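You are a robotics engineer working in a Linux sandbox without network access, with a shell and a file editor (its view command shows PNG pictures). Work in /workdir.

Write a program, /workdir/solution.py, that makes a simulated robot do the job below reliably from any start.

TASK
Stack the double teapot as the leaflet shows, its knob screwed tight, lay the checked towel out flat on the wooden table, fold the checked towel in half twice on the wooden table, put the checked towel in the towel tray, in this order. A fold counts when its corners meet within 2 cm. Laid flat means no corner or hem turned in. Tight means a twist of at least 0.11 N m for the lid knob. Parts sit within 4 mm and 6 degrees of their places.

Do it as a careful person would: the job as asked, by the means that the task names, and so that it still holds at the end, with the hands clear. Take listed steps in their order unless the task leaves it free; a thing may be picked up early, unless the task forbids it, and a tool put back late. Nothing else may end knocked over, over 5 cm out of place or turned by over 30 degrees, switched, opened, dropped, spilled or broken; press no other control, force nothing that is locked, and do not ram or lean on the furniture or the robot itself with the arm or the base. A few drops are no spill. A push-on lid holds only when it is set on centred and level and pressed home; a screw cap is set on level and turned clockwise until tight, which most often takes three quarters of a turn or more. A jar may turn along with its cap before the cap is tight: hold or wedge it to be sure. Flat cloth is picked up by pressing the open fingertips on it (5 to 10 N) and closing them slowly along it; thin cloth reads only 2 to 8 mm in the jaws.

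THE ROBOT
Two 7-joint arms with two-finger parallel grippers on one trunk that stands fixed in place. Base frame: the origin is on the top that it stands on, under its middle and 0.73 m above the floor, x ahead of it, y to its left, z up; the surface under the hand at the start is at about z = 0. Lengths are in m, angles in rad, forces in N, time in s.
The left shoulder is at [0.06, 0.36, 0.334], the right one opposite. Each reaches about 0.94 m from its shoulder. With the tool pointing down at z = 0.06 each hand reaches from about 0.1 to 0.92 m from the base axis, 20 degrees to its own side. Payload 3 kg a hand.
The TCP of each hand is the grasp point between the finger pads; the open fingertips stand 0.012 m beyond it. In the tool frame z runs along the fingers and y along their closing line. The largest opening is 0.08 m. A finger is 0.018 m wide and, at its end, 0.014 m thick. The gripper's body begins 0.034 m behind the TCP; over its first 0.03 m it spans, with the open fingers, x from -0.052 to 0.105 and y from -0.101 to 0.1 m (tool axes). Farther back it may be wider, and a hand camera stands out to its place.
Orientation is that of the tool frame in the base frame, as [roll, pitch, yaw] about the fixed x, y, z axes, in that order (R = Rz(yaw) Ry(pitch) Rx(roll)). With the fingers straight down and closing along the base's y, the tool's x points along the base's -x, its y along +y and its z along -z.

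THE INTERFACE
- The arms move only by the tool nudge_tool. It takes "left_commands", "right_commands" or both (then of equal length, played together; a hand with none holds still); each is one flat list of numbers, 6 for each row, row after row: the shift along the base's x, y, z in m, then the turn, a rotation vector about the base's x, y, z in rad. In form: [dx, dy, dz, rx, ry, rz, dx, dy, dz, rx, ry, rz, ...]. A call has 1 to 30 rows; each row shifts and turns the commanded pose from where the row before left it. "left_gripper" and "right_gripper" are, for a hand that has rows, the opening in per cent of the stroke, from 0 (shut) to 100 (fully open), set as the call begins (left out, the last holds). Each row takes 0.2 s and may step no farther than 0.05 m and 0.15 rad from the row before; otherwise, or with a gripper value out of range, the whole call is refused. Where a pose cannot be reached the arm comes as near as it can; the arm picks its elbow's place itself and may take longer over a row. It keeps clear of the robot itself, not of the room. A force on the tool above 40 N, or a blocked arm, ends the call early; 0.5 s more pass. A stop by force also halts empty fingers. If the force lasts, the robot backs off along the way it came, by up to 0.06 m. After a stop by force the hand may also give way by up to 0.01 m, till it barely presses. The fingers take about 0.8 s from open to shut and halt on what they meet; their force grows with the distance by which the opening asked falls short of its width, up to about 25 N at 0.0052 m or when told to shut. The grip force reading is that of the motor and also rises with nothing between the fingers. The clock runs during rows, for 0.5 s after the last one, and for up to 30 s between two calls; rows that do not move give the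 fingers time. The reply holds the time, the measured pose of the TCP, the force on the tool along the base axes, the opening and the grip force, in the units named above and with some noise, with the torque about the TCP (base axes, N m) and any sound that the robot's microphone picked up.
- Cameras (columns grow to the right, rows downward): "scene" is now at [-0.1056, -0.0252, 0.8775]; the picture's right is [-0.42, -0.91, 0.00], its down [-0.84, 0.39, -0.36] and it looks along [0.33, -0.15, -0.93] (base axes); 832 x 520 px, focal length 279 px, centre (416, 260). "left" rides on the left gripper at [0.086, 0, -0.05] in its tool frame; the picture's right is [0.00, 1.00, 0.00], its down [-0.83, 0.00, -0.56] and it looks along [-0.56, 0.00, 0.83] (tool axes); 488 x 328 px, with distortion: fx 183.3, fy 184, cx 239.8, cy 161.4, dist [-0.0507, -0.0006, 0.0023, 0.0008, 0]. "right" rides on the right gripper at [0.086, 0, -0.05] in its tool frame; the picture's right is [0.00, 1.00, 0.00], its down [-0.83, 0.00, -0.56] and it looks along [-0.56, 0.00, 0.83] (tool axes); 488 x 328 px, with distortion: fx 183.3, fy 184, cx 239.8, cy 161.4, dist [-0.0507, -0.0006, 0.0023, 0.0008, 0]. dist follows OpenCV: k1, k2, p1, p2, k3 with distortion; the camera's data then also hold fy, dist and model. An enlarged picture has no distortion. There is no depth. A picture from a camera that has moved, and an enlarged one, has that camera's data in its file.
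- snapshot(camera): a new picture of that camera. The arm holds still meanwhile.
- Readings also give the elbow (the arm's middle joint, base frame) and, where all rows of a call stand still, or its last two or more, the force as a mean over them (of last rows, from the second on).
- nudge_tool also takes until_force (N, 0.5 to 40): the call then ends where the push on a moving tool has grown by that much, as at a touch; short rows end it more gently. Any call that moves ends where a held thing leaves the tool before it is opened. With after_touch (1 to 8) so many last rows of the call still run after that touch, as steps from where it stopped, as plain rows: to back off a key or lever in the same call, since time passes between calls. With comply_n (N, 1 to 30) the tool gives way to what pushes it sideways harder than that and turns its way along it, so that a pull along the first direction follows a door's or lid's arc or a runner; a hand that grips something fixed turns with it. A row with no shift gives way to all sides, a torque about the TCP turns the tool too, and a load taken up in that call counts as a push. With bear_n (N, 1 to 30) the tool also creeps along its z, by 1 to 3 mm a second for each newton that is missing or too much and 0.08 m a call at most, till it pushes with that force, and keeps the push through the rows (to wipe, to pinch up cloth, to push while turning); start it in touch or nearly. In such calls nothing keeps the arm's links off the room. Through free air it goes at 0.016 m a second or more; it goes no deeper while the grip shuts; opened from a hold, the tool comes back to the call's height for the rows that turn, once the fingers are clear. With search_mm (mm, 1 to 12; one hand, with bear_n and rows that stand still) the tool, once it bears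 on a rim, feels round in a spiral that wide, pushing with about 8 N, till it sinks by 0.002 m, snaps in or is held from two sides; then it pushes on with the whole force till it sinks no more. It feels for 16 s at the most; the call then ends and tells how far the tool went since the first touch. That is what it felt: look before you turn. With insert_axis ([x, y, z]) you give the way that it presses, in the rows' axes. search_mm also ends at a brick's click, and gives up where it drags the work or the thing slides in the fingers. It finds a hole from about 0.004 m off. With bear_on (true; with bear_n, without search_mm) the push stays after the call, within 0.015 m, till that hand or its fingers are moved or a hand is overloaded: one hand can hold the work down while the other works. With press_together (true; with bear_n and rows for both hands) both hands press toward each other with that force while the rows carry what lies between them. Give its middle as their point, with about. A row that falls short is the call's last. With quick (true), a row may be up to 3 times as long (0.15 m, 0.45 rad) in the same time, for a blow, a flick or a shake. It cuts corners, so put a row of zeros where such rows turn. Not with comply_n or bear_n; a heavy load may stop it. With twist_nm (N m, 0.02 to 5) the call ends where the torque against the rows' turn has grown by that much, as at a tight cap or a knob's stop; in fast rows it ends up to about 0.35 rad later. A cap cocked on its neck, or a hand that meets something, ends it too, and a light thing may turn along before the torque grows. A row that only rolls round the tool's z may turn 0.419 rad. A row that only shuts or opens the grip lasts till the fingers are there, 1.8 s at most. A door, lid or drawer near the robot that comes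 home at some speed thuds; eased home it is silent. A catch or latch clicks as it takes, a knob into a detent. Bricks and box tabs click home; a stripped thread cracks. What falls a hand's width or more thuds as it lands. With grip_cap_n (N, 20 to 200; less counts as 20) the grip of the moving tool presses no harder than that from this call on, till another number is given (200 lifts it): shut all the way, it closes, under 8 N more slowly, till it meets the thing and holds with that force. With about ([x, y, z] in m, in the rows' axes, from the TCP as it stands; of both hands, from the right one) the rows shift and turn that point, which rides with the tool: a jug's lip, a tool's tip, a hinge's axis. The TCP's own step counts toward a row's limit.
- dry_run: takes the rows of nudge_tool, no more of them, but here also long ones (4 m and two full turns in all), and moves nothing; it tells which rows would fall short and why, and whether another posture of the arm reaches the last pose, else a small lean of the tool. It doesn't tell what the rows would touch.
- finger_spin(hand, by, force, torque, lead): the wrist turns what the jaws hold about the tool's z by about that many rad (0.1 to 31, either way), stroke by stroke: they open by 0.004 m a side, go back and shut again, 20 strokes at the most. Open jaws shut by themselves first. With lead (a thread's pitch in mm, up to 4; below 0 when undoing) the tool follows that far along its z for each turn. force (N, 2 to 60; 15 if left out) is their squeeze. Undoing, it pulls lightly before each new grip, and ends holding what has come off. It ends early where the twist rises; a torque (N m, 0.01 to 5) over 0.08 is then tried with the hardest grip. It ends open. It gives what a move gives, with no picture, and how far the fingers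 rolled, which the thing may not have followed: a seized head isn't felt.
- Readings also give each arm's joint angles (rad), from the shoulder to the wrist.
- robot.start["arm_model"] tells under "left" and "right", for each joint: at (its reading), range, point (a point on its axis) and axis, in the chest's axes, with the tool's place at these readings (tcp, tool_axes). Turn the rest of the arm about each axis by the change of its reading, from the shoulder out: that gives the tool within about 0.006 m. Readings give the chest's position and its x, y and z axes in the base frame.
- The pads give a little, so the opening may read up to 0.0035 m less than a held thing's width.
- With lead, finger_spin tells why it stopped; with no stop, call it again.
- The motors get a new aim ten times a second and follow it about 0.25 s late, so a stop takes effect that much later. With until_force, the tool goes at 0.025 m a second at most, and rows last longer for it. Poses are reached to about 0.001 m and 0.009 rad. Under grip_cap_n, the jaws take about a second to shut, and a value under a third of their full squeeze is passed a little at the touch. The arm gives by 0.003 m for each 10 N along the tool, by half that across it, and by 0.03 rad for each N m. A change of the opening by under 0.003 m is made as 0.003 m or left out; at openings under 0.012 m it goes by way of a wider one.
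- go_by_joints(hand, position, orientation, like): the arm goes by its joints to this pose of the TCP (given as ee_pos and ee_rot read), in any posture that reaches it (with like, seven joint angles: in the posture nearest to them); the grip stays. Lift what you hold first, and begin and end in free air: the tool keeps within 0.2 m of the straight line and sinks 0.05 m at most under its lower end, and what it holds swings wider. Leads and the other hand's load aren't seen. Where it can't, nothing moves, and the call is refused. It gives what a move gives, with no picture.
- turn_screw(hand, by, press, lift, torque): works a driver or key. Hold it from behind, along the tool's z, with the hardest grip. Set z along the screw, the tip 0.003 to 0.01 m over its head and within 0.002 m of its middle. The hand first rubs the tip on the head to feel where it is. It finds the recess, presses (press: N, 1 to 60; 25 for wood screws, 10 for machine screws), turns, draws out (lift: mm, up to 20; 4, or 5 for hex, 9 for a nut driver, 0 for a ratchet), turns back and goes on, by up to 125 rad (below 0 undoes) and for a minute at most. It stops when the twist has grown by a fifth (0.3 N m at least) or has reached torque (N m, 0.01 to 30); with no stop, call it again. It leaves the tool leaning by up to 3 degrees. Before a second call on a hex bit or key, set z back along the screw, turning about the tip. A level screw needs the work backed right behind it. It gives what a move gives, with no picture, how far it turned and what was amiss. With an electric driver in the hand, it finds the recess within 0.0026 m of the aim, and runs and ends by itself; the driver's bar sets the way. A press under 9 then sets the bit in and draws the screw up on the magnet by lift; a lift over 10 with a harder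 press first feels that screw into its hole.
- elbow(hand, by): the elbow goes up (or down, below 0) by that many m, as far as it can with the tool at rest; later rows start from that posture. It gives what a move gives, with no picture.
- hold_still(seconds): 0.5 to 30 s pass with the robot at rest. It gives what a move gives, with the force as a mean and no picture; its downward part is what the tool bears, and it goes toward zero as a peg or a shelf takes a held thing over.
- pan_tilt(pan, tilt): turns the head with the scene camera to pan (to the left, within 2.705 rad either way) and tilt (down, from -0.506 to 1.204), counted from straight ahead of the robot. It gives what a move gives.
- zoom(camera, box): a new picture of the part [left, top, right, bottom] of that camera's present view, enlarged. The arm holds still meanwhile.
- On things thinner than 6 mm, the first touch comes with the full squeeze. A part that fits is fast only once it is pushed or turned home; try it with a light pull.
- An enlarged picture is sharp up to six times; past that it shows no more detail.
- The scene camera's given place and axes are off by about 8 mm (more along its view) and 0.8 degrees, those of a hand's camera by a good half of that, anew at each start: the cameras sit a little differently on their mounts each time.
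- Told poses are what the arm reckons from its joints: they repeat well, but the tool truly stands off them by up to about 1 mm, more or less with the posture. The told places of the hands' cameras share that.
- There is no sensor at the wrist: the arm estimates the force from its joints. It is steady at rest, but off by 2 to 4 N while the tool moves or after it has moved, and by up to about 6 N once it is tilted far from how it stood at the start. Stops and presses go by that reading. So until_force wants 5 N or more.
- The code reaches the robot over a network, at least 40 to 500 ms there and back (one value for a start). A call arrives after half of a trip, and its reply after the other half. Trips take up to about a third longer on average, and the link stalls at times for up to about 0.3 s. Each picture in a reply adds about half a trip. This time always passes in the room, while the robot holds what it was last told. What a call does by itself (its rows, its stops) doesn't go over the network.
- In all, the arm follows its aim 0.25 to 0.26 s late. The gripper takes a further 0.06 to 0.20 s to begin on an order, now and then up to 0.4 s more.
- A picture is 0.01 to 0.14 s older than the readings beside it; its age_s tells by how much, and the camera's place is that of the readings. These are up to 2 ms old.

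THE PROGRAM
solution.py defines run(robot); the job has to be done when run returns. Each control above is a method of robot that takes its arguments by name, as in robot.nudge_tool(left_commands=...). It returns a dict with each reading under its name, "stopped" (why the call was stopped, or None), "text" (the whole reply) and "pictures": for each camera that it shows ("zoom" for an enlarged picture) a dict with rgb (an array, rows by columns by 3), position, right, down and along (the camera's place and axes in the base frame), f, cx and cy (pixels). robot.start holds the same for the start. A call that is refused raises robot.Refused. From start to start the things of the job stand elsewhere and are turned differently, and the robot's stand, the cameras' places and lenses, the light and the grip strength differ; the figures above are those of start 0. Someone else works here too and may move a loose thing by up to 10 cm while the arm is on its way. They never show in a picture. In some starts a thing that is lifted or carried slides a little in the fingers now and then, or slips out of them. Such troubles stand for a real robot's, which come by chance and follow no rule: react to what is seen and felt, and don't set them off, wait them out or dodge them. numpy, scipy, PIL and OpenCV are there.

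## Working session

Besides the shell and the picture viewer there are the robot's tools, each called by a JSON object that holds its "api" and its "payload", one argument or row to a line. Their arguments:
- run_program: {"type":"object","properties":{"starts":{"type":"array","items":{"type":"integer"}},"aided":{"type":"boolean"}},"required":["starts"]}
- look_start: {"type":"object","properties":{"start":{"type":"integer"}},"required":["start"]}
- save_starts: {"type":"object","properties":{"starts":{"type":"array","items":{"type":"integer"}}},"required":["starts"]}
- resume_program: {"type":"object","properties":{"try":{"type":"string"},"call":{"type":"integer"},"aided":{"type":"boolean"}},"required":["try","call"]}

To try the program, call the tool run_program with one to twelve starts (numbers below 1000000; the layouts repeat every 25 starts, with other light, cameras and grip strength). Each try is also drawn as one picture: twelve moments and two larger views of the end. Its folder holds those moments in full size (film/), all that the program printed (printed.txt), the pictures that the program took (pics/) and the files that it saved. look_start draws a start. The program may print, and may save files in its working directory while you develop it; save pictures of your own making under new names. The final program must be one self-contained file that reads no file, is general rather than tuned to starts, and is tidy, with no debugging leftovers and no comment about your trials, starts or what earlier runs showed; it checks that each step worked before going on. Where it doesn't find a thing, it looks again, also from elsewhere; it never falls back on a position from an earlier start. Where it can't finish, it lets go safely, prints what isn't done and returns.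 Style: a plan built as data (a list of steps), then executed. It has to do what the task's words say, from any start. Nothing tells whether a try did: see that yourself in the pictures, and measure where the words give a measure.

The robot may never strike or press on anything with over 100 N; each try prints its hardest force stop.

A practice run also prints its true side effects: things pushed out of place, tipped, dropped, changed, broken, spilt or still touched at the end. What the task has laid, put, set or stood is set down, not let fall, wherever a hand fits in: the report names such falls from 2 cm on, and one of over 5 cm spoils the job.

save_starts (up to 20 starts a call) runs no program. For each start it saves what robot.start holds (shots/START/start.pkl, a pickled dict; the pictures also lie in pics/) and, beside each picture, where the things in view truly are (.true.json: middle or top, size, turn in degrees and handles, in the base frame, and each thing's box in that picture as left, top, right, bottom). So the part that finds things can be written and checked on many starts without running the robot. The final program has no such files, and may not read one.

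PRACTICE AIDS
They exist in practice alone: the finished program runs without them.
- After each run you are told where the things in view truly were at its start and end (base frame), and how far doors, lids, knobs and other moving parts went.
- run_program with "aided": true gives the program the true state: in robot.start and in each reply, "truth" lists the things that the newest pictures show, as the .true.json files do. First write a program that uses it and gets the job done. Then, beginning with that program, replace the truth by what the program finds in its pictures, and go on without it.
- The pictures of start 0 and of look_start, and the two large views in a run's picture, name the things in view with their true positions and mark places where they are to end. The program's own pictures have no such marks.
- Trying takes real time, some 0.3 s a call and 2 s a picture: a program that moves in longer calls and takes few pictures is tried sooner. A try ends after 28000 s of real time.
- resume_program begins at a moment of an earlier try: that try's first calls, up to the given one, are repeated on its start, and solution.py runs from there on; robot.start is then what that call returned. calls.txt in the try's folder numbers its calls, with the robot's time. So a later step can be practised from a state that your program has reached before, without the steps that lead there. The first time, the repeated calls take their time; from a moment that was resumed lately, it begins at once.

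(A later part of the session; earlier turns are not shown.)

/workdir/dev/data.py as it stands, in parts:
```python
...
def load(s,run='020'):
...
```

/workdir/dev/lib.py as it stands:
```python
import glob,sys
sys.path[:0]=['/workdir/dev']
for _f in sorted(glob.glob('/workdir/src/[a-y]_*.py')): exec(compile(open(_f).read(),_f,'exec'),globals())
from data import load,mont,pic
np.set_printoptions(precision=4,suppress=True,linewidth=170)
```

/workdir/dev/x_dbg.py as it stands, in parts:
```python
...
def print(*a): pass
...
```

View /workdir/pics/m0.png

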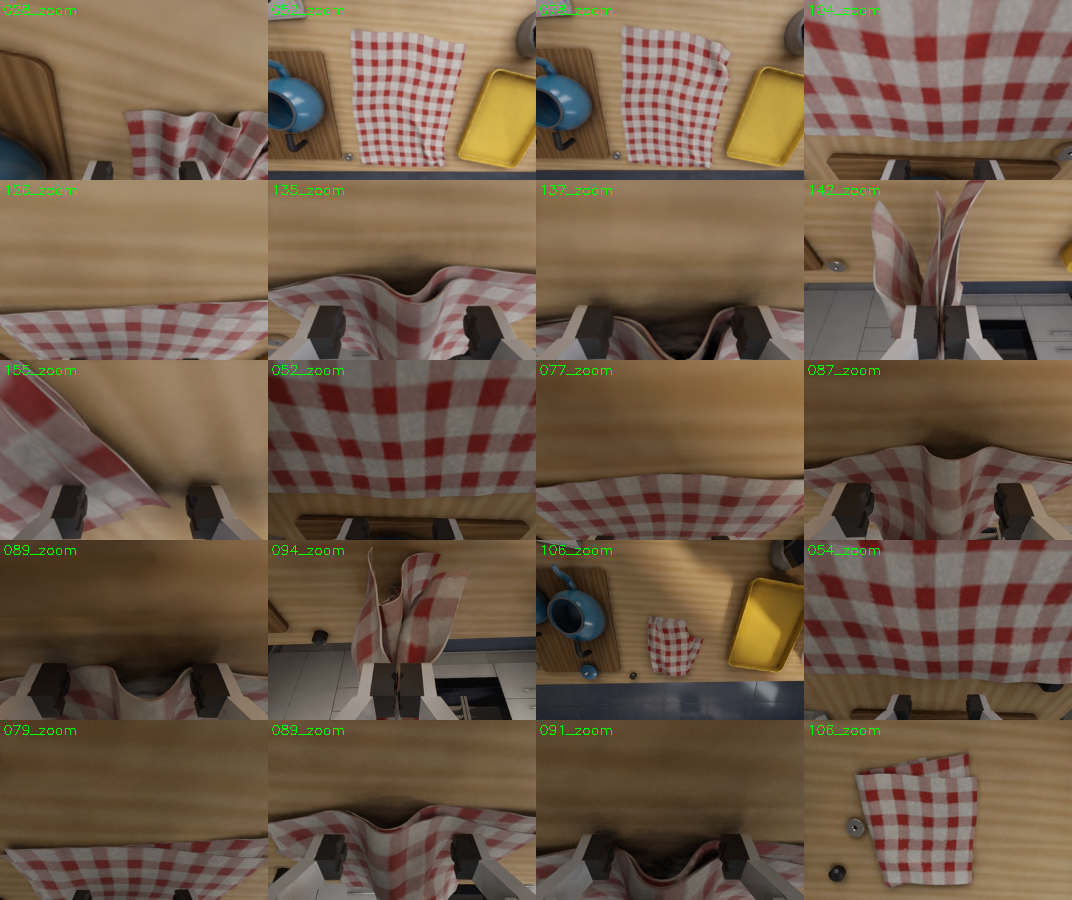

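```bash
cd /workdir && cat dev/x_tw.py dev/x_z.py dev/x_s.py | cut -c1-260; python - <<'E'
import json,glob
f=sorted(glob.glob('shots/0/pics/*scene*.true.json')+glob.glob('shots/0/*.true.json'))[0]
for t in json.load(open(f)) if isinstance(json.load(open(f)),list) else json.load(open(f)).get('things',[]):
    if 'towel' in t['name']: print(t)
E
```

```text
# ---- towel experiments (aided)
_L={0: [0.5923, 0.0338, 0.3231], 1: [0.6083, -0.0785, 0.3212], 2: [0.4851, -0.0084, 0.3271], 3: [0.6003, -0.0188, 0.306], 4: [0.6047, 0.0371, 0.3303], 5: [0.4834, -0.0389, 0.3798], 6: [0.6394, 0.0254, 0.3905], 7: [0.5347, 0.0123, 0.3251], 8: [0.5367, -0.0232, 
def which(robot): return min(_L,key=lambda s:np.linalg.norm(np.array(_L[s])-robot.start['left_ee_pos']))
class X: pass
def setup(robot):
    sc=Scene(robot); X.sc=sc; X.rig=sc.rig; X.L,X.R=sc.left,sc.right
    X.cam=robot.start['pictures'].get('scene') if 'pictures' in robot.start else None
    r=sc.rig.call('snapshot',camera='scene'); X.cam=r['pictures']['scene']
    for t in robot.start.get('truth') or []: _TR.setdefault(t['name'],t)
    X.f=rad(_TR['wooden table']['yaw']-90); X.S,X.T=heading(X.f),heading(X.f-np.pi/2); X.F=np.array([X.T,X.S,UP])
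    X.edge=np.array(_TR['wooden table']['top'])@X.S+0.395
    t=_TR['towel tray']; X.tray=Pose(at_height(t.get('top',t.get('centre')),0),turned(rad(t['yaw'])))
    X.t0=(carry(X.tray,TRAY_RIM)@X.T).max(); X.t1=np.array(_TR['enamel kettle']['centre'])@X.T-0.082
    X.mid=X.T*(X.t0+X.t1)/2+X.S*(X.edge-0.21)
    return sc
def ts(p): return np.round(np.asarray(p)@X.F.T*1000).astype(int).tolist()
def tw(tag,at=None,r=0.24):
    P=X.cam; d=(X.mid if at is None else at)-np.array(P['position']); z=d@P['along']; u=P['f']*(d@P['right'])/z+P['cx']; v=P['f']*(d@P['down'])/z+P['cy']; r=P['f']*r/z
    X.rig.call('zoom',camera='scene',box=[int(x) for x in (max(u-1.6*r,0),max(v-r,0),u+1.6*r,v+r)])
    t=_TR['checked towel']; C=np.array(t['own_corners']); log(tag,ts(C),'open',t['lies_open'],'top',t['top_z'],'c%d'%_N[0]); return C
def hands(tag): log(tag,*['%s %s F%.1f gap%.1f'%(a.name[0],ts(a.pose.p),a.reading('wrist_force')[2],1000*a.gap) for a in (X.L,X.R)])
def glide(ways,speed=0.15,**k):
    X.rig.play(paced(ways,speed),**k)

def hover(goals,w):
    X.rig.follow({a:[within_reach(a,Pose(at_height(a.pose.p,max(a.pose.p[2],0.2)),a.pose.R)),within_reach(a,Pose(at_height(g.p,0.2),g.R)),Pose(at_height(g.p,0.04),g.R)] for a,g in goals.items()},gap=w)
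def safely(f,*a,**k):
    for _ in range(3):
        try: return f(*a,**k)
        except Trouble as t: log('  SPIKE',str(t)[8:40])
def nip(arms,w,press=0.001,cap=200,top=0.02):
    zs=[]
    for a in arms:
        for f in (5,6,7):
            safely(a.nudge,UP*(0.007-a.pose.p[2]),int((a.pose.p[2]-0.007)/0.003)+1,until_force=f)
            if a.pose.p[2]<top-0.002: break
        zs.append(a.pose.p[2])
    safely(X.rig.play,{a:[np.r_[-UP*press,0,0,0]] for a in arms}); F=[a.reading('wrist_force')[2] for a in arms]
    safely(X.rig.play,{a:[np.zeros(6)] for a in arms},gap=0,grip_cap_n=cap); g=[a.gap for a in arms]
    X.rig.play({a:[np.r_[UP*0.006,0,0,0]]*2 for a in arms})
    log('  pinch',*['%s z%.1f F%.1f gap %.1f>%.1f'%(a.name[0],1000*z,f,1000*q,1000*a.gap) for a,z,f,q in zip(arms,zs,F,g)])
    if min(a.gap for a in arms)<0.0012: raise SystemExit('missed')
def hz(a): X.rig.call('zoom',camera=a.name,box=[120,140,360,301])
def drop(arms,w):
    X.rig.play({a:[np.zeros(6)]*2 for a in arms},gap=w)
    X.rig.follow({a:[within_reach(a,shifted(a.pose,UP*0.07))] for a in arms},speed=0.1)
def away():
    X.rig.follow({X.L:[within_reach(X.L,Pose(at_height(X.L.pose.p,0.3),X.L.pose.R)),PARKED],X.R:[within_reach(X.R,Pose(at_height(X.R.pose.p,0.3),X.R.pose.R)),Pose(X.R.shoulder+0.5*heading(X.f-0.7)+UP*0.1,tool_rot(X.f-0.7+rad(160)))]})
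def flat(v): return unit(at_height(v,0))
class Bar:
    """the hands as one rigid body; x from left to right (or given), y = way of the drape"""
    def __init__(s,arms,x=None,slack=0.0):
        s.arms=arms; m=np.mean([a.pose.p for a in arms],0); s.at=np.r_[m,bearing(arms[1].pose.p-arms[0].pose.p if x is None else x),0]
        inv=inverse(s.pose(s.at)); s.loc={a:compose(inv,a.pose) for a in arms}
        if len(arms)==2: s.loc={a:Pose(l.p*[1-slack/2/abs(l.p[0]),1,0],l.R) for a,l in s.loc.items()}
    def pose(s,v): return Pose(v[:3],turned(v[3])@turn([-v[4],0,0]))
    def to(s,p,yaw=None,lean=0,speed=0.15):
        a=s.at; b=np.r_[p,a[3]+(0 if yaw is None else wrap(yaw-a[3])),rad(lean)]
        def way(arm):
            off=arm.pose.p-compose(s.pose(a),s.loc[arm]).p
            return lambda u:shifted(compose(s.pose(a+u*(b-a)),s.loc[arm]),(1-u)*off)
        glide({arm:way(arm) for arm in s.arms},speed); s.at=b
        X.es=min(getattr(X,'es',9),X.R.reading('elbow')@X.S-X.R.shoulder@X.S)
def drape(bar,end,y,length,drag=0.015,lean=(0,0),speed=0.12,zend=0.02):
    yaw=bearing(y)-np.pi/2; end=at_height(end,0)
    bar.to(end-y*(length+drag+0.0)+UP*(length+0.02),yaw,lean[0],0.12); tw('hang',bar.at[:3]-UP*length/2)
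    bar.to(end-y*(drag+0.02)+UP*(zend+0.015),yaw,lean[1],speed); bar.to(end+UP*zend,yaw,lean[1],0.05)
def lay(C,w=0.05,L=0.04,e_in=0.016,slack=0.002,ang=0,zend=0.045,lean=-10,**k):
    e=flat(C[3]-C[0]); n=np.cross(e,UP); G={}
    for a,c,sg in ((X.L,C[0],1),(X.R,C[3],-1)):
        u=np.cos(rad(ang))*n+np.sin(rad(ang))*sg*e
        G[a]=Pose(c+u*(L-w/2)+(0 if ang else sg*e*e_in),tool_rot(bearing(-sg*e)+sg*rad(ang)))
    hover(G,w); nip([X.L,X.R],w,**k)
    bar=Bar([X.L,X.R],slack=slack); t=min(X.mid@X.T+0.005,X.t1-0.205)
    p=X.T*t+X.S*max(X.R.shoulder@X.S+0.52,bar.at[:3]@X.S)
    bar.to(p+UP*0.41); bar.to(p+UP*0.41,bearing(X.T),10)
    drape(bar,X.T*t+X.S*(X.edge-0.04),X.S,0.37,lean=(35,lean),zend=zend); 
    X.rig.play({a:[np.r_[X.S*0.01,0,0,0]]*2+[np.zeros(6)] for a in (X.L,X.R)},gap=0.07)
    drop([X.L,X.R],0.07); away(); C=tw('flat'); log('sides',[int(1000*norm(C[i]-C[i-1])) for i in range(4)]); return C
def fold1(C,w=0.05,e_in=0.014,way=1,bias=0.0,unshear=0.0,**k):
    a,b=(C[0]+C[1])/2,(C[2]+C[3])/2; e=flat(b-a); n=flat(C[0]+C[3]-C[1]-C[2]); sh=unshear*((b-a)@n)/2
    a,b=a+n*sh,b-n*sh; log('shear %.1f'%np.degrees(e@n)); e=flat(b-a)
    hover({X.L:Pose(a+e*e_in+n*bias,tool_rot(bearing(-e))),X.R:Pose(b-e*e_in+n*bias,tool_rot(bearing(-e)))},w); nip([X.L,X.R],w,**k)
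    bar=Bar([X.L,X.R],x=e*way,slack=0.0); t=X.t=min((X.t0+X.t1)/2+0.005,X.t1-0.205); bar.to(X.T*t+X.S*(bar.at[:3]@X.S)+UP*0.22,speed=0.1)
    drape(bar,X.T*t+X.S*(X.edge-(0.04 if way>0 else 0.21)),X.S*way,0.195,lean=(10,0),speed=0.08,zend=0.025)
    drop([X.L,X.R],w); away(); C=tw('fold1',r=0.2); log('ERR1',[ts(C[i]-C[j]) for i,j in ((0,1),(3,2))]); return C
def spread(C): return int(1000*max(norm((a-b)[:2]) for a in C for b in C))
def fold2(C,w=0.05,ins=(0.014,0.014),lean=12,way=-1,**k):
    a,b=(C[0]+C[1])/2,(C[2]+C[3])/2; M=at_height((a+b)/2,0); K=X.T*X.t+X.S*(M@X.S+0.195); n=flat(K-M); lean=np.tan(rad(lean))
    hover({X.L:Pose(K-n*ins[0],tool_rot(bearing(n),unit(-UP-lean*n))),X.R:Pose(M+n*ins[1],tool_rot(bearing(-n),unit(-UP+lean*n)))},w); nip([X.L,X.R],w,top=0.022,**k)
    y=X.T*way; bar=Bar([X.L,X.R],x=np.cross(flat(np.cross(n,UP))*way,UP)); bar.to(at_height(bar.at[:3],0.06),speed=0.08); hz(X.R); bar.to(at_height(bar.at[:3],0.17),speed=0.08)
    drape(bar,bar.at[:3]+y*0.09,y,0.145,lean=(0,0),speed=0.06,zend=0.028)
    drop([X.L,X.R],w); away(); C=tw('fold2',r=0.17); log('ERR2',spread(C)); return C
def truth(): return np.array(_TR['checked towel']['own_corners'])
class _Tb: pass
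def see(mid,tag=''):
    X.sc.table=_Tb(); X.sc.table.out,X.sc.table.along,X.sc.table.facing=X.S,X.T,X.f
    X.rig.follow({X.L:[within_reach(X.L,Pose(at_height(X.L.pose.p,0.3),X.L.pose.R)),PARKED],X.R:[within_reach(X.R,Pose(at_height(X.R.pose.p,0.3),X.R.pose.R)),overhead(X.sc,mid,0.36)]},gap=0.08)
    o=Outline(look_at_patch(X.sc,mid,0.22,0.2),mid,0.3); Q=o.quadrangle(X.T); t=_TR['checked towel']
    log(tag,ts(truth()),'open',t['lies_open'],'top',t['top_z'],'c%d'%_N[0],'| seen',ts(Q[:,:3]),'%.4f'%o.area); return Q
def take_edge(A,B,n,w=0.05,L=0.04,ins=(0.016,0.016),lean=0,top=0.02,**k):
    e=flat(B-A); G={}
    def goal(c,sg,i,z): return Pose(at_height(c+n*(L-w/2)+sg*e*i,z),tool_rot(bearing(-sg*e),unit(-UP+np.tan(rad(lean))*sg*e)))
    spec=((X.L,A,1,ins[0]),(X.R,B,-1,ins[1]))
    X.rig.follow({a:[within_reach(a,Pose(at_height(a.pose.p,max(a.pose.p[2],0.2)),a.pose.R)),within_reach(a,goal(c,sg,i,0.2)),goal(c,sg,i,0.06)] for a,c,sg,i in spec},gap=w)
    for a,c,sg,i in spec:
        p=corner_below(a,c,-n-sg*e); G[a]=[goal(p,sg,i,0.035)]; log('   corner',ts(p),ts(p-c))
    X.rig.follow(G); nip([X.L,X.R],w,top=top,**k)
def zfold(bar,y,free_at,hang,half,late=0.015,ahead=0.035,zend=0.045,lean=-10,tag='z',ins=(0.016,0.016),shove=0.01,drag=0.0,skew=0):
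    sg=np.sign(np.cross(heading(bar.at[3]),y)[2]); yaw=bar.at[3]; free_at=at_height(free_at,0); e=heading(yaw)
    bar.to(free_at+y*(0.01+drag)+UP*(hang+0.02),speed=0.1); tw(tag+' hang',bar.at[:3]-UP*hang/2)
    if drag: bar.to(free_at-y*0.05+UP*(hang-0.05),speed=0.08)
    bar.to(free_at-y*(half+late)+UP*(hang-half-late),speed=0.10)
    bar.to(free_at-y*(ahead+0.04)+UP*(zend+0.03)+e*skew,lean=0.5*lean*sg,speed=0.08)
    want=[corner_below(a,a.pose.p+y*(ahead+0.04)-s*e*i,y-s*e) for a,s,i in zip(bar.arms,(1,-1),ins)]; log('   lower',ts(want),'true',ts(truth()))
    R=bar.pose(np.r_[0,0,0,yaw,rad(lean)*sg]).R; span=norm(bar.arms[1].pose.p-bar.arms[0].pose.p)
    P={a:at_height(c-y*ahead+s*e*i,zend) for a,c,s,i in zip(bar.arms,want,(1,-1),ins)}
    log('   span',int(1000*span),int(1000*norm(P[bar.arms[0]]-P[bar.arms[1]])))
    X.rig.follow({a:[Pose(P[a],R@bar.loc[a].R)] for a in bar.arms},speed=0.06); hz(X.L); log('   at',ts(truth())); hands('  ')
    X.rig.play({a:[np.r_[y*shove,0,0,0]]*2+[np.zeros(6)] for a in bar.arms},gap=0.07)
    drop(bar.arms,0.07); hz(X.L); return see(free_at-y*half/2,tag)
def zfold1(Q,**k):
    take_edge(Q[3],Q[2],flat(Q[0]+Q[1]-Q[2]-Q[3])); bar=Bar([X.L,X.R],slack=0.002); t=X.t=min((X.t0+X.t1)/2+0.02,X.t1-0.17)-0.018
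    bar.to(X.T*t+X.S*(X.edge-0.12)+UP*0.25,bearing(X.T))
    Q=zfold(bar,X.S,X.T*t+X.S*(X.edge-0.045),0.375,0.2,tag='f1',skew=0.018,**k); C=truth(); log('ERR1',[ts(C[i]-C[j]) for i,j in ((0,1),(3,2))]); return Q
def zfold2(Q,w=0.05,L=0.04,ins=(0.016,0.016),press=0.001,**k):
    take_edge(Q[3],Q[0],flat(Q[1]+Q[2]-Q[0]-Q[3]),w=w,L=L,ins=ins,lean=12,top=0.022,press=press); bar=Bar([X.L,X.R]); s=bar.at[:3]@X.S
    bar.to(bar.at[:3]+X.T*0.05+UP*0.15,bearing(-X.S))
    Q=zfold(bar,-X.T,X.T*(X.t-0.08)+X.S*(s-0.03),0.275,0.15,tag='f2',ins=ins,**k); log('ERR2',spread(truth())); return Q
def touch(a,top):
    for f in (5,6,7):
        safely(a.nudge,UP*(0.007-a.pose.p[2]),int((a.pose.p[2]-0.007)/0.003)+1,until_force=f)
        if a.pose.p[2]<top: break
def scoop1(a,c,n,e,w=0.05,out=0.01,ins=0.022,tilt=8,push=0.02,steps=4,walk=0.0,cam=-1,press=0.0005,sink=1.0):
    """c corner, n inward across the edge, e inward along it. push: slide past the edge before closing; walk: hand shift per half closing (+1 inner finger stays)"""
    th=rad(tilt); g=lambda z:Pose(at_height(c+n*(w/2-out-0.012*np.sin(th))+e*ins,z),tool_rot(bearing(cam*e),unit(-UP+n*np.tan(th))))
    a.go(within_reach(a,Pose(at_height(a.pose.p,max(a.pose.p[2],0.15)),a.pose.R)),within_reach(a,g(0.15)),g(0.035),gap=w)
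    z0=0.012*np.cos(th)+(w/2+0.014)*np.sin(th); touch(a,z0+0.004); z=a.pose.p[2]; F=[a.reading('wrist_force')[2]]
    if push is not None: safely(a.nudge,n*(out+push)-UP*press,4); F.append(a.reading('wrist_force')[2]); hz(a)
    for k in range(1,steps+1):
        d=w/2/steps; safely(a.nudge,n*walk*d-UP*sink*d*np.sin(th)*(k<steps),2,gap=w*(1-k/steps)); F.append(a.reading('wrist_force')[2])
    safely(a.set_gap,0); log('  scoop',a.name[0],'z %.1f/%.1f'%(1000*z,1000*z0),np.round(F).astype(int),'gap %.1f'%(1000*a.gap))
def report(a,n,e,js): T=truth(); log('   ',a.name[0],'gap %.1f'%(1000*a.gap),*['c%d'%j+_mm((T[j]-a.pose.p)@np.array([n,e,UP]).T) for j in js])
def trial2(kl,kr):
    C=truth(); log(ts(C)); n=flat(C[2]+C[3]-C[0]-C[1]); e=np.cross(UP,n); log('trial',kl,kr)
    def outer(js,n): return n*min(C[j]@n for j in js)+e*max(C[j]@e for j in js)
    scoop1(X.L,outer((0,1),n),n,e,**kl); scoop1(X.R,outer((2,3),-n),-n,e,**kr)
    X.rig.follow({X.L:[shifted(X.L.pose,UP*0.05+n*0.02)],X.R:[shifted(X.R.pose,UP*0.05-n*0.02)]},speed=0.08); hz(X.L); hz(X.R)
    report(X.L,n,e,(0,1)); report(X.R,-n,e,(3,2))
def trial3(kl,kr):
    C=truth(); e=flat(C[2]+C[3]-C[0]-C[1]); n=np.cross(UP,e); log('trial',kl,kr)
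    def outer(js,e): return n*min(C[j]@n for j in js)+e*max(C[j]@e for j in js)
    scoop1(X.L,outer((0,1),e),n,e,**kl); scoop1(X.R,outer((2,3),-e),n,-e,cam=1,**kr)
    X.rig.follow({X.L:[shifted(X.L.pose,UP*0.05+n*0.02)],X.R:[shifted(X.R.pose,UP*0.05+n*0.02)]},speed=0.08); hz(X.L); hz(X.R)
    report(X.L,n,e,(0,1)); report(X.R,n,-e,(3,2))
def table1():
    _TR.update({'wooden table':dict(yaw=135,top=[0.301,-0.286,0]),'towel tray':dict(top=[0.246,0.097,0],yaw=139),'enamel kettle':dict(centre=[0.594,-0.351,0.06])})
def ridge2(wl=0.07,lift=0.04,toward=0.0,wr=0.06,z=0.018,ins=0.014,pull=0.0,w2=None):
    C=truth(); a,b=(C[0]+C[1])/2,(C[2]+C[3])/2; M=at_height((a+b)/2,0); n=np.cross(UP,flat(b-a)); K=M+n*0.18; k=np.tan(rad(12)); L,R=X.L,X.R
    GR=Pose(M+n*ins,tool_rot(bearing(-n),unit(-UP+k*n)))
    X.rig.follow({L:[within_reach(L,Pose(at_height(K,0.2),tool_rot(bearing(n)))),Pose(K-n*0.012+UP*0.045,tool_rot(bearing(n),unit(-UP-k*n)))],R:[within_reach(R,shifted(GR,UP*0.2)),shifted(GR,UP*0.06-n*0.02)]},gap=wl)
    nip([L],wl,top=0.024); hz(R)
    L.go(shifted(L.pose,UP*lift-n*toward),speed=0.06); hz(R); log(ts(truth()))
    if z is None: R.go(shifted(GR,UP*0.04),gap=wr); nip([R],wr,top=0.024)
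    else: R.go(shifted(GR,UP*0.05),shifted(GR,UP*z),gap=wr,speed=0.08); hz(R); R.set_gap(0)
    log('gap %.1f'%(1000*R.gap)); L.go(Pose(at_height(K-n*0.012,0.06),L.pose.R),speed=0.08) if 0 else None
    X.rig.follow({L:[Pose(at_height(K-n*(0.012-pull),0.07),L.pose.R)],R:[Pose(at_height(R.pose.p,0.07),R.pose.R)]},speed=0.06); hz(R)
    y=X.T; bar=Bar([L,R],x=np.cross(flat(np.cross(n,UP)),UP)); bar.to(at_height(bar.at[:3],0.17),speed=0.08)
    drape(bar,bar.at[:3]+y*0.06,y,0.145,lean=(0,0),speed=0.06,zend=0.028)
    drop([L,R],0.05); away(); C=tw('fold2',r=0.17); log('ERR2',spread(C))
{'name': 'checked towel', 'centre': [0.356, -0.076, 0.01], 'corners': [[0.54, -0.034, 0.001], [0.327, 0.11, 0.005], [0.247, -0.182, 0.005], [0.387, -0.279, 0.002]], 'top_z': 0.033, 'own_corners': [[0.54, -0.034, 0.001], [0.321, 0.109, 0.019], [0.355, -0.083, 0.014], [0.387, -0.279, 0.002]], 'lies_open': 0.59, 'box': [320, 198, 419, 272]}
{'name': 'towel tray', 'top': [0.182, 0.142, 0.004], 'size': [0.199, 0.264], 'yaw': 123.0}
```

```bash
cd /workdir
cat src/f_table.py src/h_survey.py; grep -n "def finished_stack" -A14 src/*.py
```

```text
# ---------------------------------------------------------------- the table

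CELL = 0.005
GRID = np.stack(np.meshgrid(np.arange(-0.15, 1.15, CELL), np.arange(-1.1, 0.6, CELL), [0.0]), -1)[:, :, 0]


def painted(views, colour, points=GRID):
    return np.any([view.paint(colour, points) for view in views], axis=0)


def largest(mask):
    _, labels, stats, _ = cv2.connectedComponentsWithStats(mask.astype(np.uint8))
    return labels == 1 + stats[1:, cv2.CC_STAT_AREA].argmax() if len(stats) > 1 else mask


def grown(mask, cells):
    """The mask grown by that many cells, or shrunk if they are below 0."""
    return (cv2.dilate if cells > 0 else cv2.erode)(mask.astype(np.uint8), disc(abs(cells))) > 0


def filled(mask):
    return cv2.fillConvexPoly(np.zeros(mask.shape, np.uint8), cv2.convexHull(cv2.findNonZero(mask.astype(np.uint8))), 1) > 0


class Table:
    """Its top as far as it was seen, with the directions out (to the front edge) and along (to the right)."""

    def __init__(self, views):
        self.bare = largest(grown(grown(painted(views, "wood"), -1), 1))
        if self.bare.sum() * CELL ** 2 < 0.1:
            raise Trouble("the table is not in view")
        self.top = filled(self.bare)
        rim = GRID[self.bare & grown(~self.bare & painted(views, "cool") & ~grown(self.top, -5), 2)]
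        angles = rad(np.arange(-20, 66, 0.5))
        depths = rim @ heading(angles).T
        limits = np.percentile(depths, 95, axis=0)
        index = np.exp(-np.abs(depths - limits) / 0.012).sum(0).argmax()
        self.facing, self.edge = angles[index], np.median(depths[depths[:, index] > limits[index] - 0.025, index]) - CELL / 2
        self.out, self.along = heading(self.facing), heading(self.facing - np.pi / 2)

    def spots(self, middle, reach, every=1):
        points = GRID[::every, ::every][grown(self.top, 2)[::every, ::every]]
        return points[norm((points - middle)[:, :2]) < reach]


def find_tray(views):
    """The tray's pose, with y along its length, or None unless all of it is in view."""
    points = GRID[largest(grown(grown(painted(views, "yellow", GRID + UP * TRAY_TOP), -1), 1))]
    if len(points) < 100:
        return None
    middle, size, angle = cv2.minAreaRect(points[:, :2].astype(np.float32))
    if np.abs(np.sort(size) - 2 * TRAY_HALF).max() > 0.025:
        return None
    return Pose(at_height(middle, 0), turned(rad(angle) + (size[0] > size[1]) * np.pi / 2))


# ---------------------------------------------------------------- looking for the things

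PARTS = [TEAPOT, LID, STRAINER, KNOB, COLLAR]
SURE = 0.33
PARKED = Pose(np.array([0.46, 0.36, 0.38]), tool_rot(np.pi))
# Poses from which the kettle's rim shows how the camera sits: yaw from the arm's direction, height, shift in the tool's x and y.
RIM_VIEWS = [(225, 0.29, -0.06, 0), (320, 0.21, -0.02, 0.03), (225, 0.17, 0, -0.02), (115, 0.21, -0.01, 0.03)]


def overhead(scene, point, height=0.44):
    """A pose of the right hand from which its camera looks nearly straight down on the point."""
    out = scene.table.out
    return within_reach(scene.right, Pose(at_height(point - 0.03 * out, height), tool_rot(scene.table.facing + np.pi, unit(-UP - 0.2 * out))))


def look_at_patch(scene, middle, along=0.185, out=0.125):
    return look(scene.right, at_height(middle, 0) + box([-along, -out, 0], [along, out, 0]) @ [scene.table.along, scene.table.out, UP])


def hide_thing(views, kind, pose):
    for view, hull in itertools.product(views, kind.hulls):
        view.hide(carry(pose, hull))


def spot_kettle(scene):
    """A wide view of the table, and about where the kettle is in it."""
    arm = scene.right
    for azimuth in rad([15, -15, 45]):
        lookout = Pose(at_height(arm.shoulder + 0.5 * heading(azimuth), 0.47), tool_rot(azimuth + rad(190), unit(-UP - 0.2 * heading(azimuth))))
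        scene.rig.follow({hand: [within_reach(hand, Pose(at_height(hand.pose.p, max(hand.pose.p[2], 0.38)), hand.pose.R)), goal]
                          for hand, goal in ((arm, lookout), (scene.left, PARKED))}, gap=STROKE)
        view = look(arm)
        scene.table = Table([view])
        spots = candidates(KETTLE, [view], scene.table.spots(arm.shoulder, 0.9, 2), 1)
        if spots:
            return view, spots[0]
    raise Trouble("the kettle is not in view")


def calibrate(scene):
    """Measures the kettle's place and the error of the camera's mount from views of the kettle's rim."""
    arm, kettle, rim = scene.right, scene.things[KETTLE], KETTLE.edges[:2]
    views, poses = [], []
    for yaw, height, x, y in RIM_VIEWS:
        R = tool_rot(arm.azimuth(kettle.p) + rad(yaw))
        scene.travel(arm, within_reach(arm, Pose(at_height(kettle.p, height) + R @ [x, y, 0], R)))
        views.append(look(arm, ball(kettle.p + UP * KETTLE.height, 0.062)))
        poses.append(fit(KETTLE, [shifted(kettle, UP * z) for z in (-0.008, 0, 0.008)], views[-1:], 0.016, 0.003, LEVEL)[1])

    def errors(x, found, size):
        pose = shifted(kettle, np.r_[x[6:], 0])
        return np.concatenate([robust_misfit(pose, view.remount(x[:6]), f, size) for view, f in zip(views, found)] + [x[:3] / 0.004, x[3:6] / 0.008])

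    x = np.r_[arm.mount, 0, 0]
    for size in (3.0, 0.8, 0.6):
        found = [matches(rim, pose, view, 0.0008) for pose, view in zip(poses, views)]
        x = least_squares(errors, x, args=(found, size), x_scale=0.001).x
        errors(x, found, size)
        poses = [shifted(kettle, np.r_[x[6:], 0])] * len(views)
    if min(quality(rim, poses[0], [view]) for view in views) < 0.45:
        raise Trouble("the views of the kettle do not agree")
    arm.mount, scene.things[KETTLE] = x[:6], poses[0]


def survey(scene):
    """Finds the table's edge, the board, the leaflet, the tray, the kettle and the loose parts."""
    arm = scene.right
    scene.things.clear()
    wide, spot = spot_kettle(scene)
    out, along = scene.table.out, scene.table.along
    middle = spot + 0.05 * along + 0.07 * out
    arm.go(overhead(scene, middle))
    whole = look_at_patch(scene, middle, 0.4, 0.26)
    tiles = [look_at_patch(scene, middle + 0.17 * i * along + 0.11 * j * out) for i in (-1, 1) for j in (-1, 1)]
    found = detect(KETTLE, [whole], scene.table.spots(middle, 0.4))
    if not found or found[0][0] < SURE:
        raise Trouble("the kettle is not in view")
    kettle = found[0][1]
    scene.things[KETTLE] = Pose(at_height(kettle.p + UP * 0.1 @ kettle.R.T, BOARD_TOP), np.eye(3))
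    spots = scene.table.spots(kettle.p, 0.55, 2)
    score, leaflet = find_leaflet([wide, whole], spots[(spots - kettle.p) @ out < -0.08], scene.table.facing)
    scene.leaflet = leaflet if score > 0.7 else None
    calibrate(scene)
    for view in [wide, whole] + tiles:
        view.remount(arm.mount)
    scene.table, scene.tray = Table([wide, whole]), find_tray([wide])
    scene.board = find_board([whole], scene.things[KETTLE], scene.table.facing)
    scene.things[KETTLE] = with_limbs(KETTLE, scene.things[KETTLE], tiles)[1]
    hide_thing(tiles, KETTLE, scene.things[KETTLE])
    for kind in PARTS:
        found = detect(kind, tiles, scene.table.spots(middle, 0.5))
        if found and found[0][0] > 0.4:
            scene.things[kind] = with_limbs(kind, found[0][1], tiles)[1] if kind.limbs else found[0][1]
            hide_thing(tiles, kind, scene.things[kind])
    for kind in PARTS:
        if kind not in scene.things:
            seek(scene, kind, middle, tiles)


def close_views(scene, kind, pose):
    """Two pictures of a thing from close by, taken where nothing hides it."""
    arm, middle = scene.right, carry(pose, kind.centre)
    points, options = scene.obstacles(without=[kind]), []
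    above = points[points[:, 2] > middle[2]].tolist() + [-UP]
    for yaw, rise in itertools.product(rad(np.arange(0, 360, 20)), (0.1, 0.15)):
        R = tool_rot(yaw)
        pair = [within_reach(arm, Pose(middle + R @ [-0.02, side, -rise - kind.height / 2], R)) for side in (-0.045, 0.045)]
        if not all(arm.reaches(tool) and hand_pixels(tool, middle[None])[0, 1] < 195 for tool in pair):
            continue
        room = min(scene.room(arm, tool, STROKE, points) for tool in pair)
        sight = min(segment_distance(np.array(above), middle, carry(tool, HAND_CAMERA.p)).min() for tool in pair) - kind.radius
        if room > 0.012:
            options.append((60 * min(sight, 0.005) - 0.3 * abs(arm.roll(pair[0]) - arm.roll(arm.pose)) - 6 * rise, pair))
    if not options:
        raise Trouble("no place from which to look at the " + kind.name)
    views = []
    for tool in sorted(best(options)[0][1], key=lambda tool: norm(tool.p - arm.pose.p)):
        scene.travel(arm, tool, gap=STROKE)
        views.append(look(arm, ball(middle, norm(kind.solid - kind.centre).max() + 0.015)))
    return views


def inspect(scene, kind, pose):
    """Measures a thing that should be near the pose; tells whether it is there."""
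    views = close_views(scene, kind, pose)
    middle = carry(pose, kind.centre)
    guesses = [kind.resting(middle, axis) for axis in kind.axes]
    if middle[2] > 0.09:
        guesses = [shifted(guess, middle - carry(guess, kind.centre)) for guess in guesses]
    score, pose = fit(kind, guesses, views, 0.012, thorough=True)
    if score > SURE:
        scene.things[kind] = with_limbs(kind, pose, views)[1] if kind.limbs else pose
    else:
        scene.things.pop(kind, None)
    return score > SURE


def seek(scene, kind, near, views=()):
    """Looks for a loose part, first near a point and then from other places over the table."""
    scene.things.pop(kind, None)
    out, along, kettle = scene.table.out, scene.table.along, scene.things[KETTLE].p
    places = [near, near + 0.12 * along] + [kettle + a * along + b * out for a, b in ((0.2, 0.12), (-0.15, 0.12), (0.2, -0.1), (-0.15, -0.1), (-0.45, 0))]
    for place in [None] * bool(views) + places:
        if place is not None:
            scene.travel(scene.right, overhead(scene, place, 0.36), gap=STROKE)
            views = [look_at_patch(scene, place, 0.21, 0.15)]
            for other, pose in scene.things.items():
                hide_thing(views, other, pose)
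        for score, pose in detect(kind, views, scene.table.spots(near, 0.9))[:2]:
            if score > 0.15 and inspect(scene, kind, pose):
                return
    raise Trouble("the %s is nowhere to be seen" % kind.name)


def locate(scene, kind):
    """The pose of a loose part as it is now."""
    last = scene.things.get(kind)
    if last is None or not inspect(scene, kind, last):
        seek(scene, kind, (last or scene.things[KETTLE]).p)
    return scene.things[kind]


src/j_teapot.py:20:def finished_stack(scene):
src/j_teapot.py-21-    """The things as they will stand when all is stacked."""
src/j_teapot.py-22-    things = dict(scene.things)
src/j_teapot.py-23-    for kind in HANDLING:
src/j_teapot.py-24-        things[kind] = things[kind] if kind in scene.stacked else seat_of(kind, things)
src/j_teapot.py-25-    return things
src/j_teapot.py-26-
src/j_teapot.py-27-
src/j_teapot.py-28-def clear_the_way(scene):
src/j_teapot.py-29-    """Moves the parts that the growing stack would put out of the arm's reach."""
src/j_teapot.py-30-    stack = finished_stack(scene)
src/j_teapot.py-31-    for index, kind in list(enumerate(HANDLING))[1:]:
src/j_teapot.py-32-        things = dict(scene.things)
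src/j_teapot.py-33-        things.update({earlier: stack[earlier] for earlier in list(HANDLING)[:index]})
src/j_teapot.py-34-
```

```bash
cd /workdir && cat dev/mock.py dev/t_lay.py dev/truth.py mx mk | cut -c1-240; sed -n 1,20p src/j_teapot.py
```

```text
"""Planner test without vision or physics: python dev/mock.py [layouts]"""
import sys; sys.path.insert(0,'/workdir/dev')
import lib; from lib import *
from truth import truth,start
G=lib.__dict__; exec(open('/workdir/src/z_plan.py').read(),G)
N={KETTLE:'enamel kettle',TEAPOT:'enamel teapot',STRAINER:'tea strainer',LID:'teapot lid',KNOB:'lid knob',COLLAR:'knob collar'}
class Bot:
    class Refused(Exception): pass
    def __init__(s,st): s.start={k:v for k,v in st.items() if k!='pictures'}; s.st=dict(s.start); s.rows=0; s.out=0
    def nudge_tool(s,**a):
        for h in('left','right'):
            if h+'_commands' not in a: continue
            p=np.array(s.st[h+'_ee_pos']); R=Rotation.from_euler('xyz',s.st[h+'_ee_rot']).as_matrix(); arm=getattr(s.scene,h)
            for r in np.reshape(a[h+'_commands'],(-1,6)):
                assert norm(r[:3])<=0.05 and (norm(r[3:])<=0.15 or norm(r[3:5])<1e-9 and abs(r[5])<=0.419),r
                p=p+r[:3]; R=turn(r[3:])@R; s.rows+=1; s.out=max(s.out,arm.joints(Pose(p,R))[2]-0.712)
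            s.st[h+'_ee_pos']=p; s.st[h+'_ee_rot']=Rotation.from_matrix(R).as_euler('xyz')
            if h+'_gripper' in a:
                g=a[h+'_gripper']*0.0008
                if g==0:
                    k=min(s.scene.things,key=lambda k:norm(carry(s.scene.things[k],UP*(HANDLING[k].touch if k in HANDLING else 9))-p)); g=HANDLING[k].width
                s.st[h+'_finger_gap']=g
        return dict(s.st,stopped=None,text='')
def build(n,rng,jitter=0):
    T=truth(n); b=Bot(start(n)); sc=b.scene=Scene(b); sy=rad(T['wooden table']['yaw']-90)
    tb=Table.__new__(Table); tb.facing=sy; tb.out,tb.along=heading(sy),heading(sy-np.pi/2); c=np.array(T['wooden table']['top']); tb.edge=c@tb.out+0.395
    tb.top=(abs((GRID-c)@tb.out)<0.395)&(abs((GRID-c)@tb.along)<0.69); sc.table=tb
    sc.board=Pose(at_height(T['drying board']['centre'],0),turned(rad(T['drying board']['yaw']-90)))
    t=T['teapot leaflet']; R=turned(rad(t['yaw']-90)); sc.leaflet=Pose(at_height(t['centre'],0)+R@[0.0965,0,0],R)
    t=T['towel tray']; sc.tray=Pose(at_height(t.get('top',t.get('centre')),0),turned(rad(t['yaw'])))
    for k,m in N.items():
        t=T[m]; c=np.array(t['centre']); l=carry(inverse(sc.board),c); e=abs(l[:2])-BOARD_HALF
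        d=np.r_[np.maximum(e,0)*np.sign(l[:2]),0] if (e>0).all() else np.eye(3)[e.argmax()]*np.sign(l[e.argmax()]); d=sc.board.R@unit(d)
        if t['tilt']>60: d=heading(rng.uniform(0,7))
        R=swing(UP,np.cos(rad(t['tilt']))*UP+np.sin(rad(t['tilt']))*d)@turned(rad(t['yaw'])); p=c-R@k.centre; p[2]=t['foot_top_z'][0]-(k.solid@R[2]).min()
        sc.things[k]=Pose(p,R)
    pts=sc.obstacles(); tb.bare=tb.top&(cKDTree(pts[:,:2]).query(GRID[...,:2])[0]>0.015)&(norm(GRID-T['checked towel']['centre'])>0.17)
    return b,sc
def m_inspect(scene,kind,pose): close_views(scene,kind,pose); scene.things[kind]=pose; return True
G.update(look=lambda *a:None,inspect=m_inspect,fit=lambda k,p,*a,**kw:(1,p[0]),seen_in_hand=lambda *a:None,quality=lambda *a:1,feel_way=lambda arm,g,*a,**k:arm.go(g) or True)
_pick=G['pick']; notes=[]
def m_pick(sc,k,tool):
    notes.append('%s%.0f/%.0f'%(k.name[:2],np.degrees(angle_between(-tool.R[:,2],sc.things[k].R[:,2])),np.degrees(angle_between(tool.R[:,2],-UP)))); _pick(sc,k,tool)
G['pick']=m_pick
if __name__=='__main__':
    import time
    for i,n in enumerate([int(a) for a in sys.argv[1:]] or range(25)):
        b,sc=build(n,np.random.default_rng(i)); notes.clear(); t0=time.time()
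        sc.rig.follow({sc.right:[overhead(sc,sc.things[KETTLE].p,0.25)]}); b.out=0
        try:
            for step in G['PLAN'][1:7]: step.action(sc,*step.arguments)
        except Trouble as t: notes.append('TROUBLE '+str(t))
        print(n,*notes,'rows',b.rows,'out %.3f'%b.out,'%.0fs'%(time.time()-t0))
from mock import *
for n in range(25):
    b,sc=build(n,np.random.default_rng(0)); sc.things=finished_stack(sc); C=np.array(truth(n)['checked towel']['own_corners'])*[1,1,0]; pts=sc.obstacles(); ends=C[[0,3]]; out=[]
    lib.slide=lambda s,grip,goal:out.append('slide %d %d'%(1000*(goal.p-grip.p)@sc.table.along,1000*(goal.p-grip.p)@sc.table.out))
    try:
        for _ in range(3):
            g=[hem_grip(sc,i,ends,pts) for i in (0,1)]
            if None not in g: break
            out.append(g.index(None)); ends=swing_corner(sc,g.index(None),ends,pts)
        sc.rig.follow({sc.right:[within_reach(sc.right,Pose(sc.things[KETTLE].p+UP*0.3,tool_rot(sc.right.azimuth(sc.things[KETTLE].p)+2)))],sc.left:[PARKED]})
        out.append('A'); sc.travel(sc.left,PARKED); sc.travel(sc.right,overhead(sc,in_lane(sc,0.2,0),0.365)); out.append('B')
        for a,p in zip(sc.arms[::-1],g[::-1]): sc.travel(a,shifted(p,UP*0.05),gap=0.05)
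        out=[o for o in out if o not in ('A','B')]
    except Trouble as t: print(n,out,t); continue
    if out: print(n,*out,[int(np.degrees(angle_between(p.R[:,2],-UP))+.5) for p in g])
import json,pickle,numpy as np
def truth(s):
    T={}
    for c in ['left','right','scene']:
        for t in json.load(open(f'/workdir/shots/{s}/pics/000_{c}.true.json'))['things']: T[t['name']]=t
    if 'drying board' not in T:
        k=T['enamel kettle']; B={2:(0.424,-0.586,90),3:(0.667,-0.374,134),14:(0.661,-0.360,140),22:(0.634,-0.409,136)}[s]
        T['drying board']=dict(centre=[B[0],B[1],0.005],size=[0.29,0.32,0.01],yaw=B[2])
    if 'teapot leaflet' not in T: T['teapot leaflet']=dict(centre=[0.1,-0.71,0.133],size=[0.42,0.193,0.265],yaw=90)
    return T
def start(s): return pickle.load(open(f'/workdir/shots/{s}/start.pkl','rb'))
def rect(t):
    c=np.array(t.get('centre',t.get('top'))[:2]); a=np.radians(t['yaw']); u=np.array([np.cos(a),np.sin(a)]); v=np.array([-u[1],u[0]])
    return np.array([c+u*t['size'][0]/2*i+v*t['size'][1]/2*j for i,j in ((1,1),(1,-1),(-1,-1),(-1,1))])
./mk dev/x_dbg.py dev/x_t.py "$@" dev/x_e.py
#!/bin/bash
# mk [extras...]: build solution.py from src (plus development files)
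cd /workdir; cat src/[a-z]_*.py "$@" > solution.py; python -m py_compile solution.py
# ---------------------------------------------------------------- the teapot

SCREW_STROKE, ROLL_START = 5.2, -3.3
GIVE = 0.00046
STUD_FOOT = 0.217


def seat_of(kind, things):
    """The pose that a part is to have in the stack."""
    base = HANDLING[kind].base
    mouth = carry(things[base], UP * base.height)
    return Pose(mouth + UP * (HANDLING[kind].rise - base.height), turned(bearing(things[KETTLE].R[:, 0])))


def settings(scene, kind):
    seat = seat_of(kind, scene.things)
    return [seat] if kind.limbs else spun(seat)


def finished_stack(scene):
```

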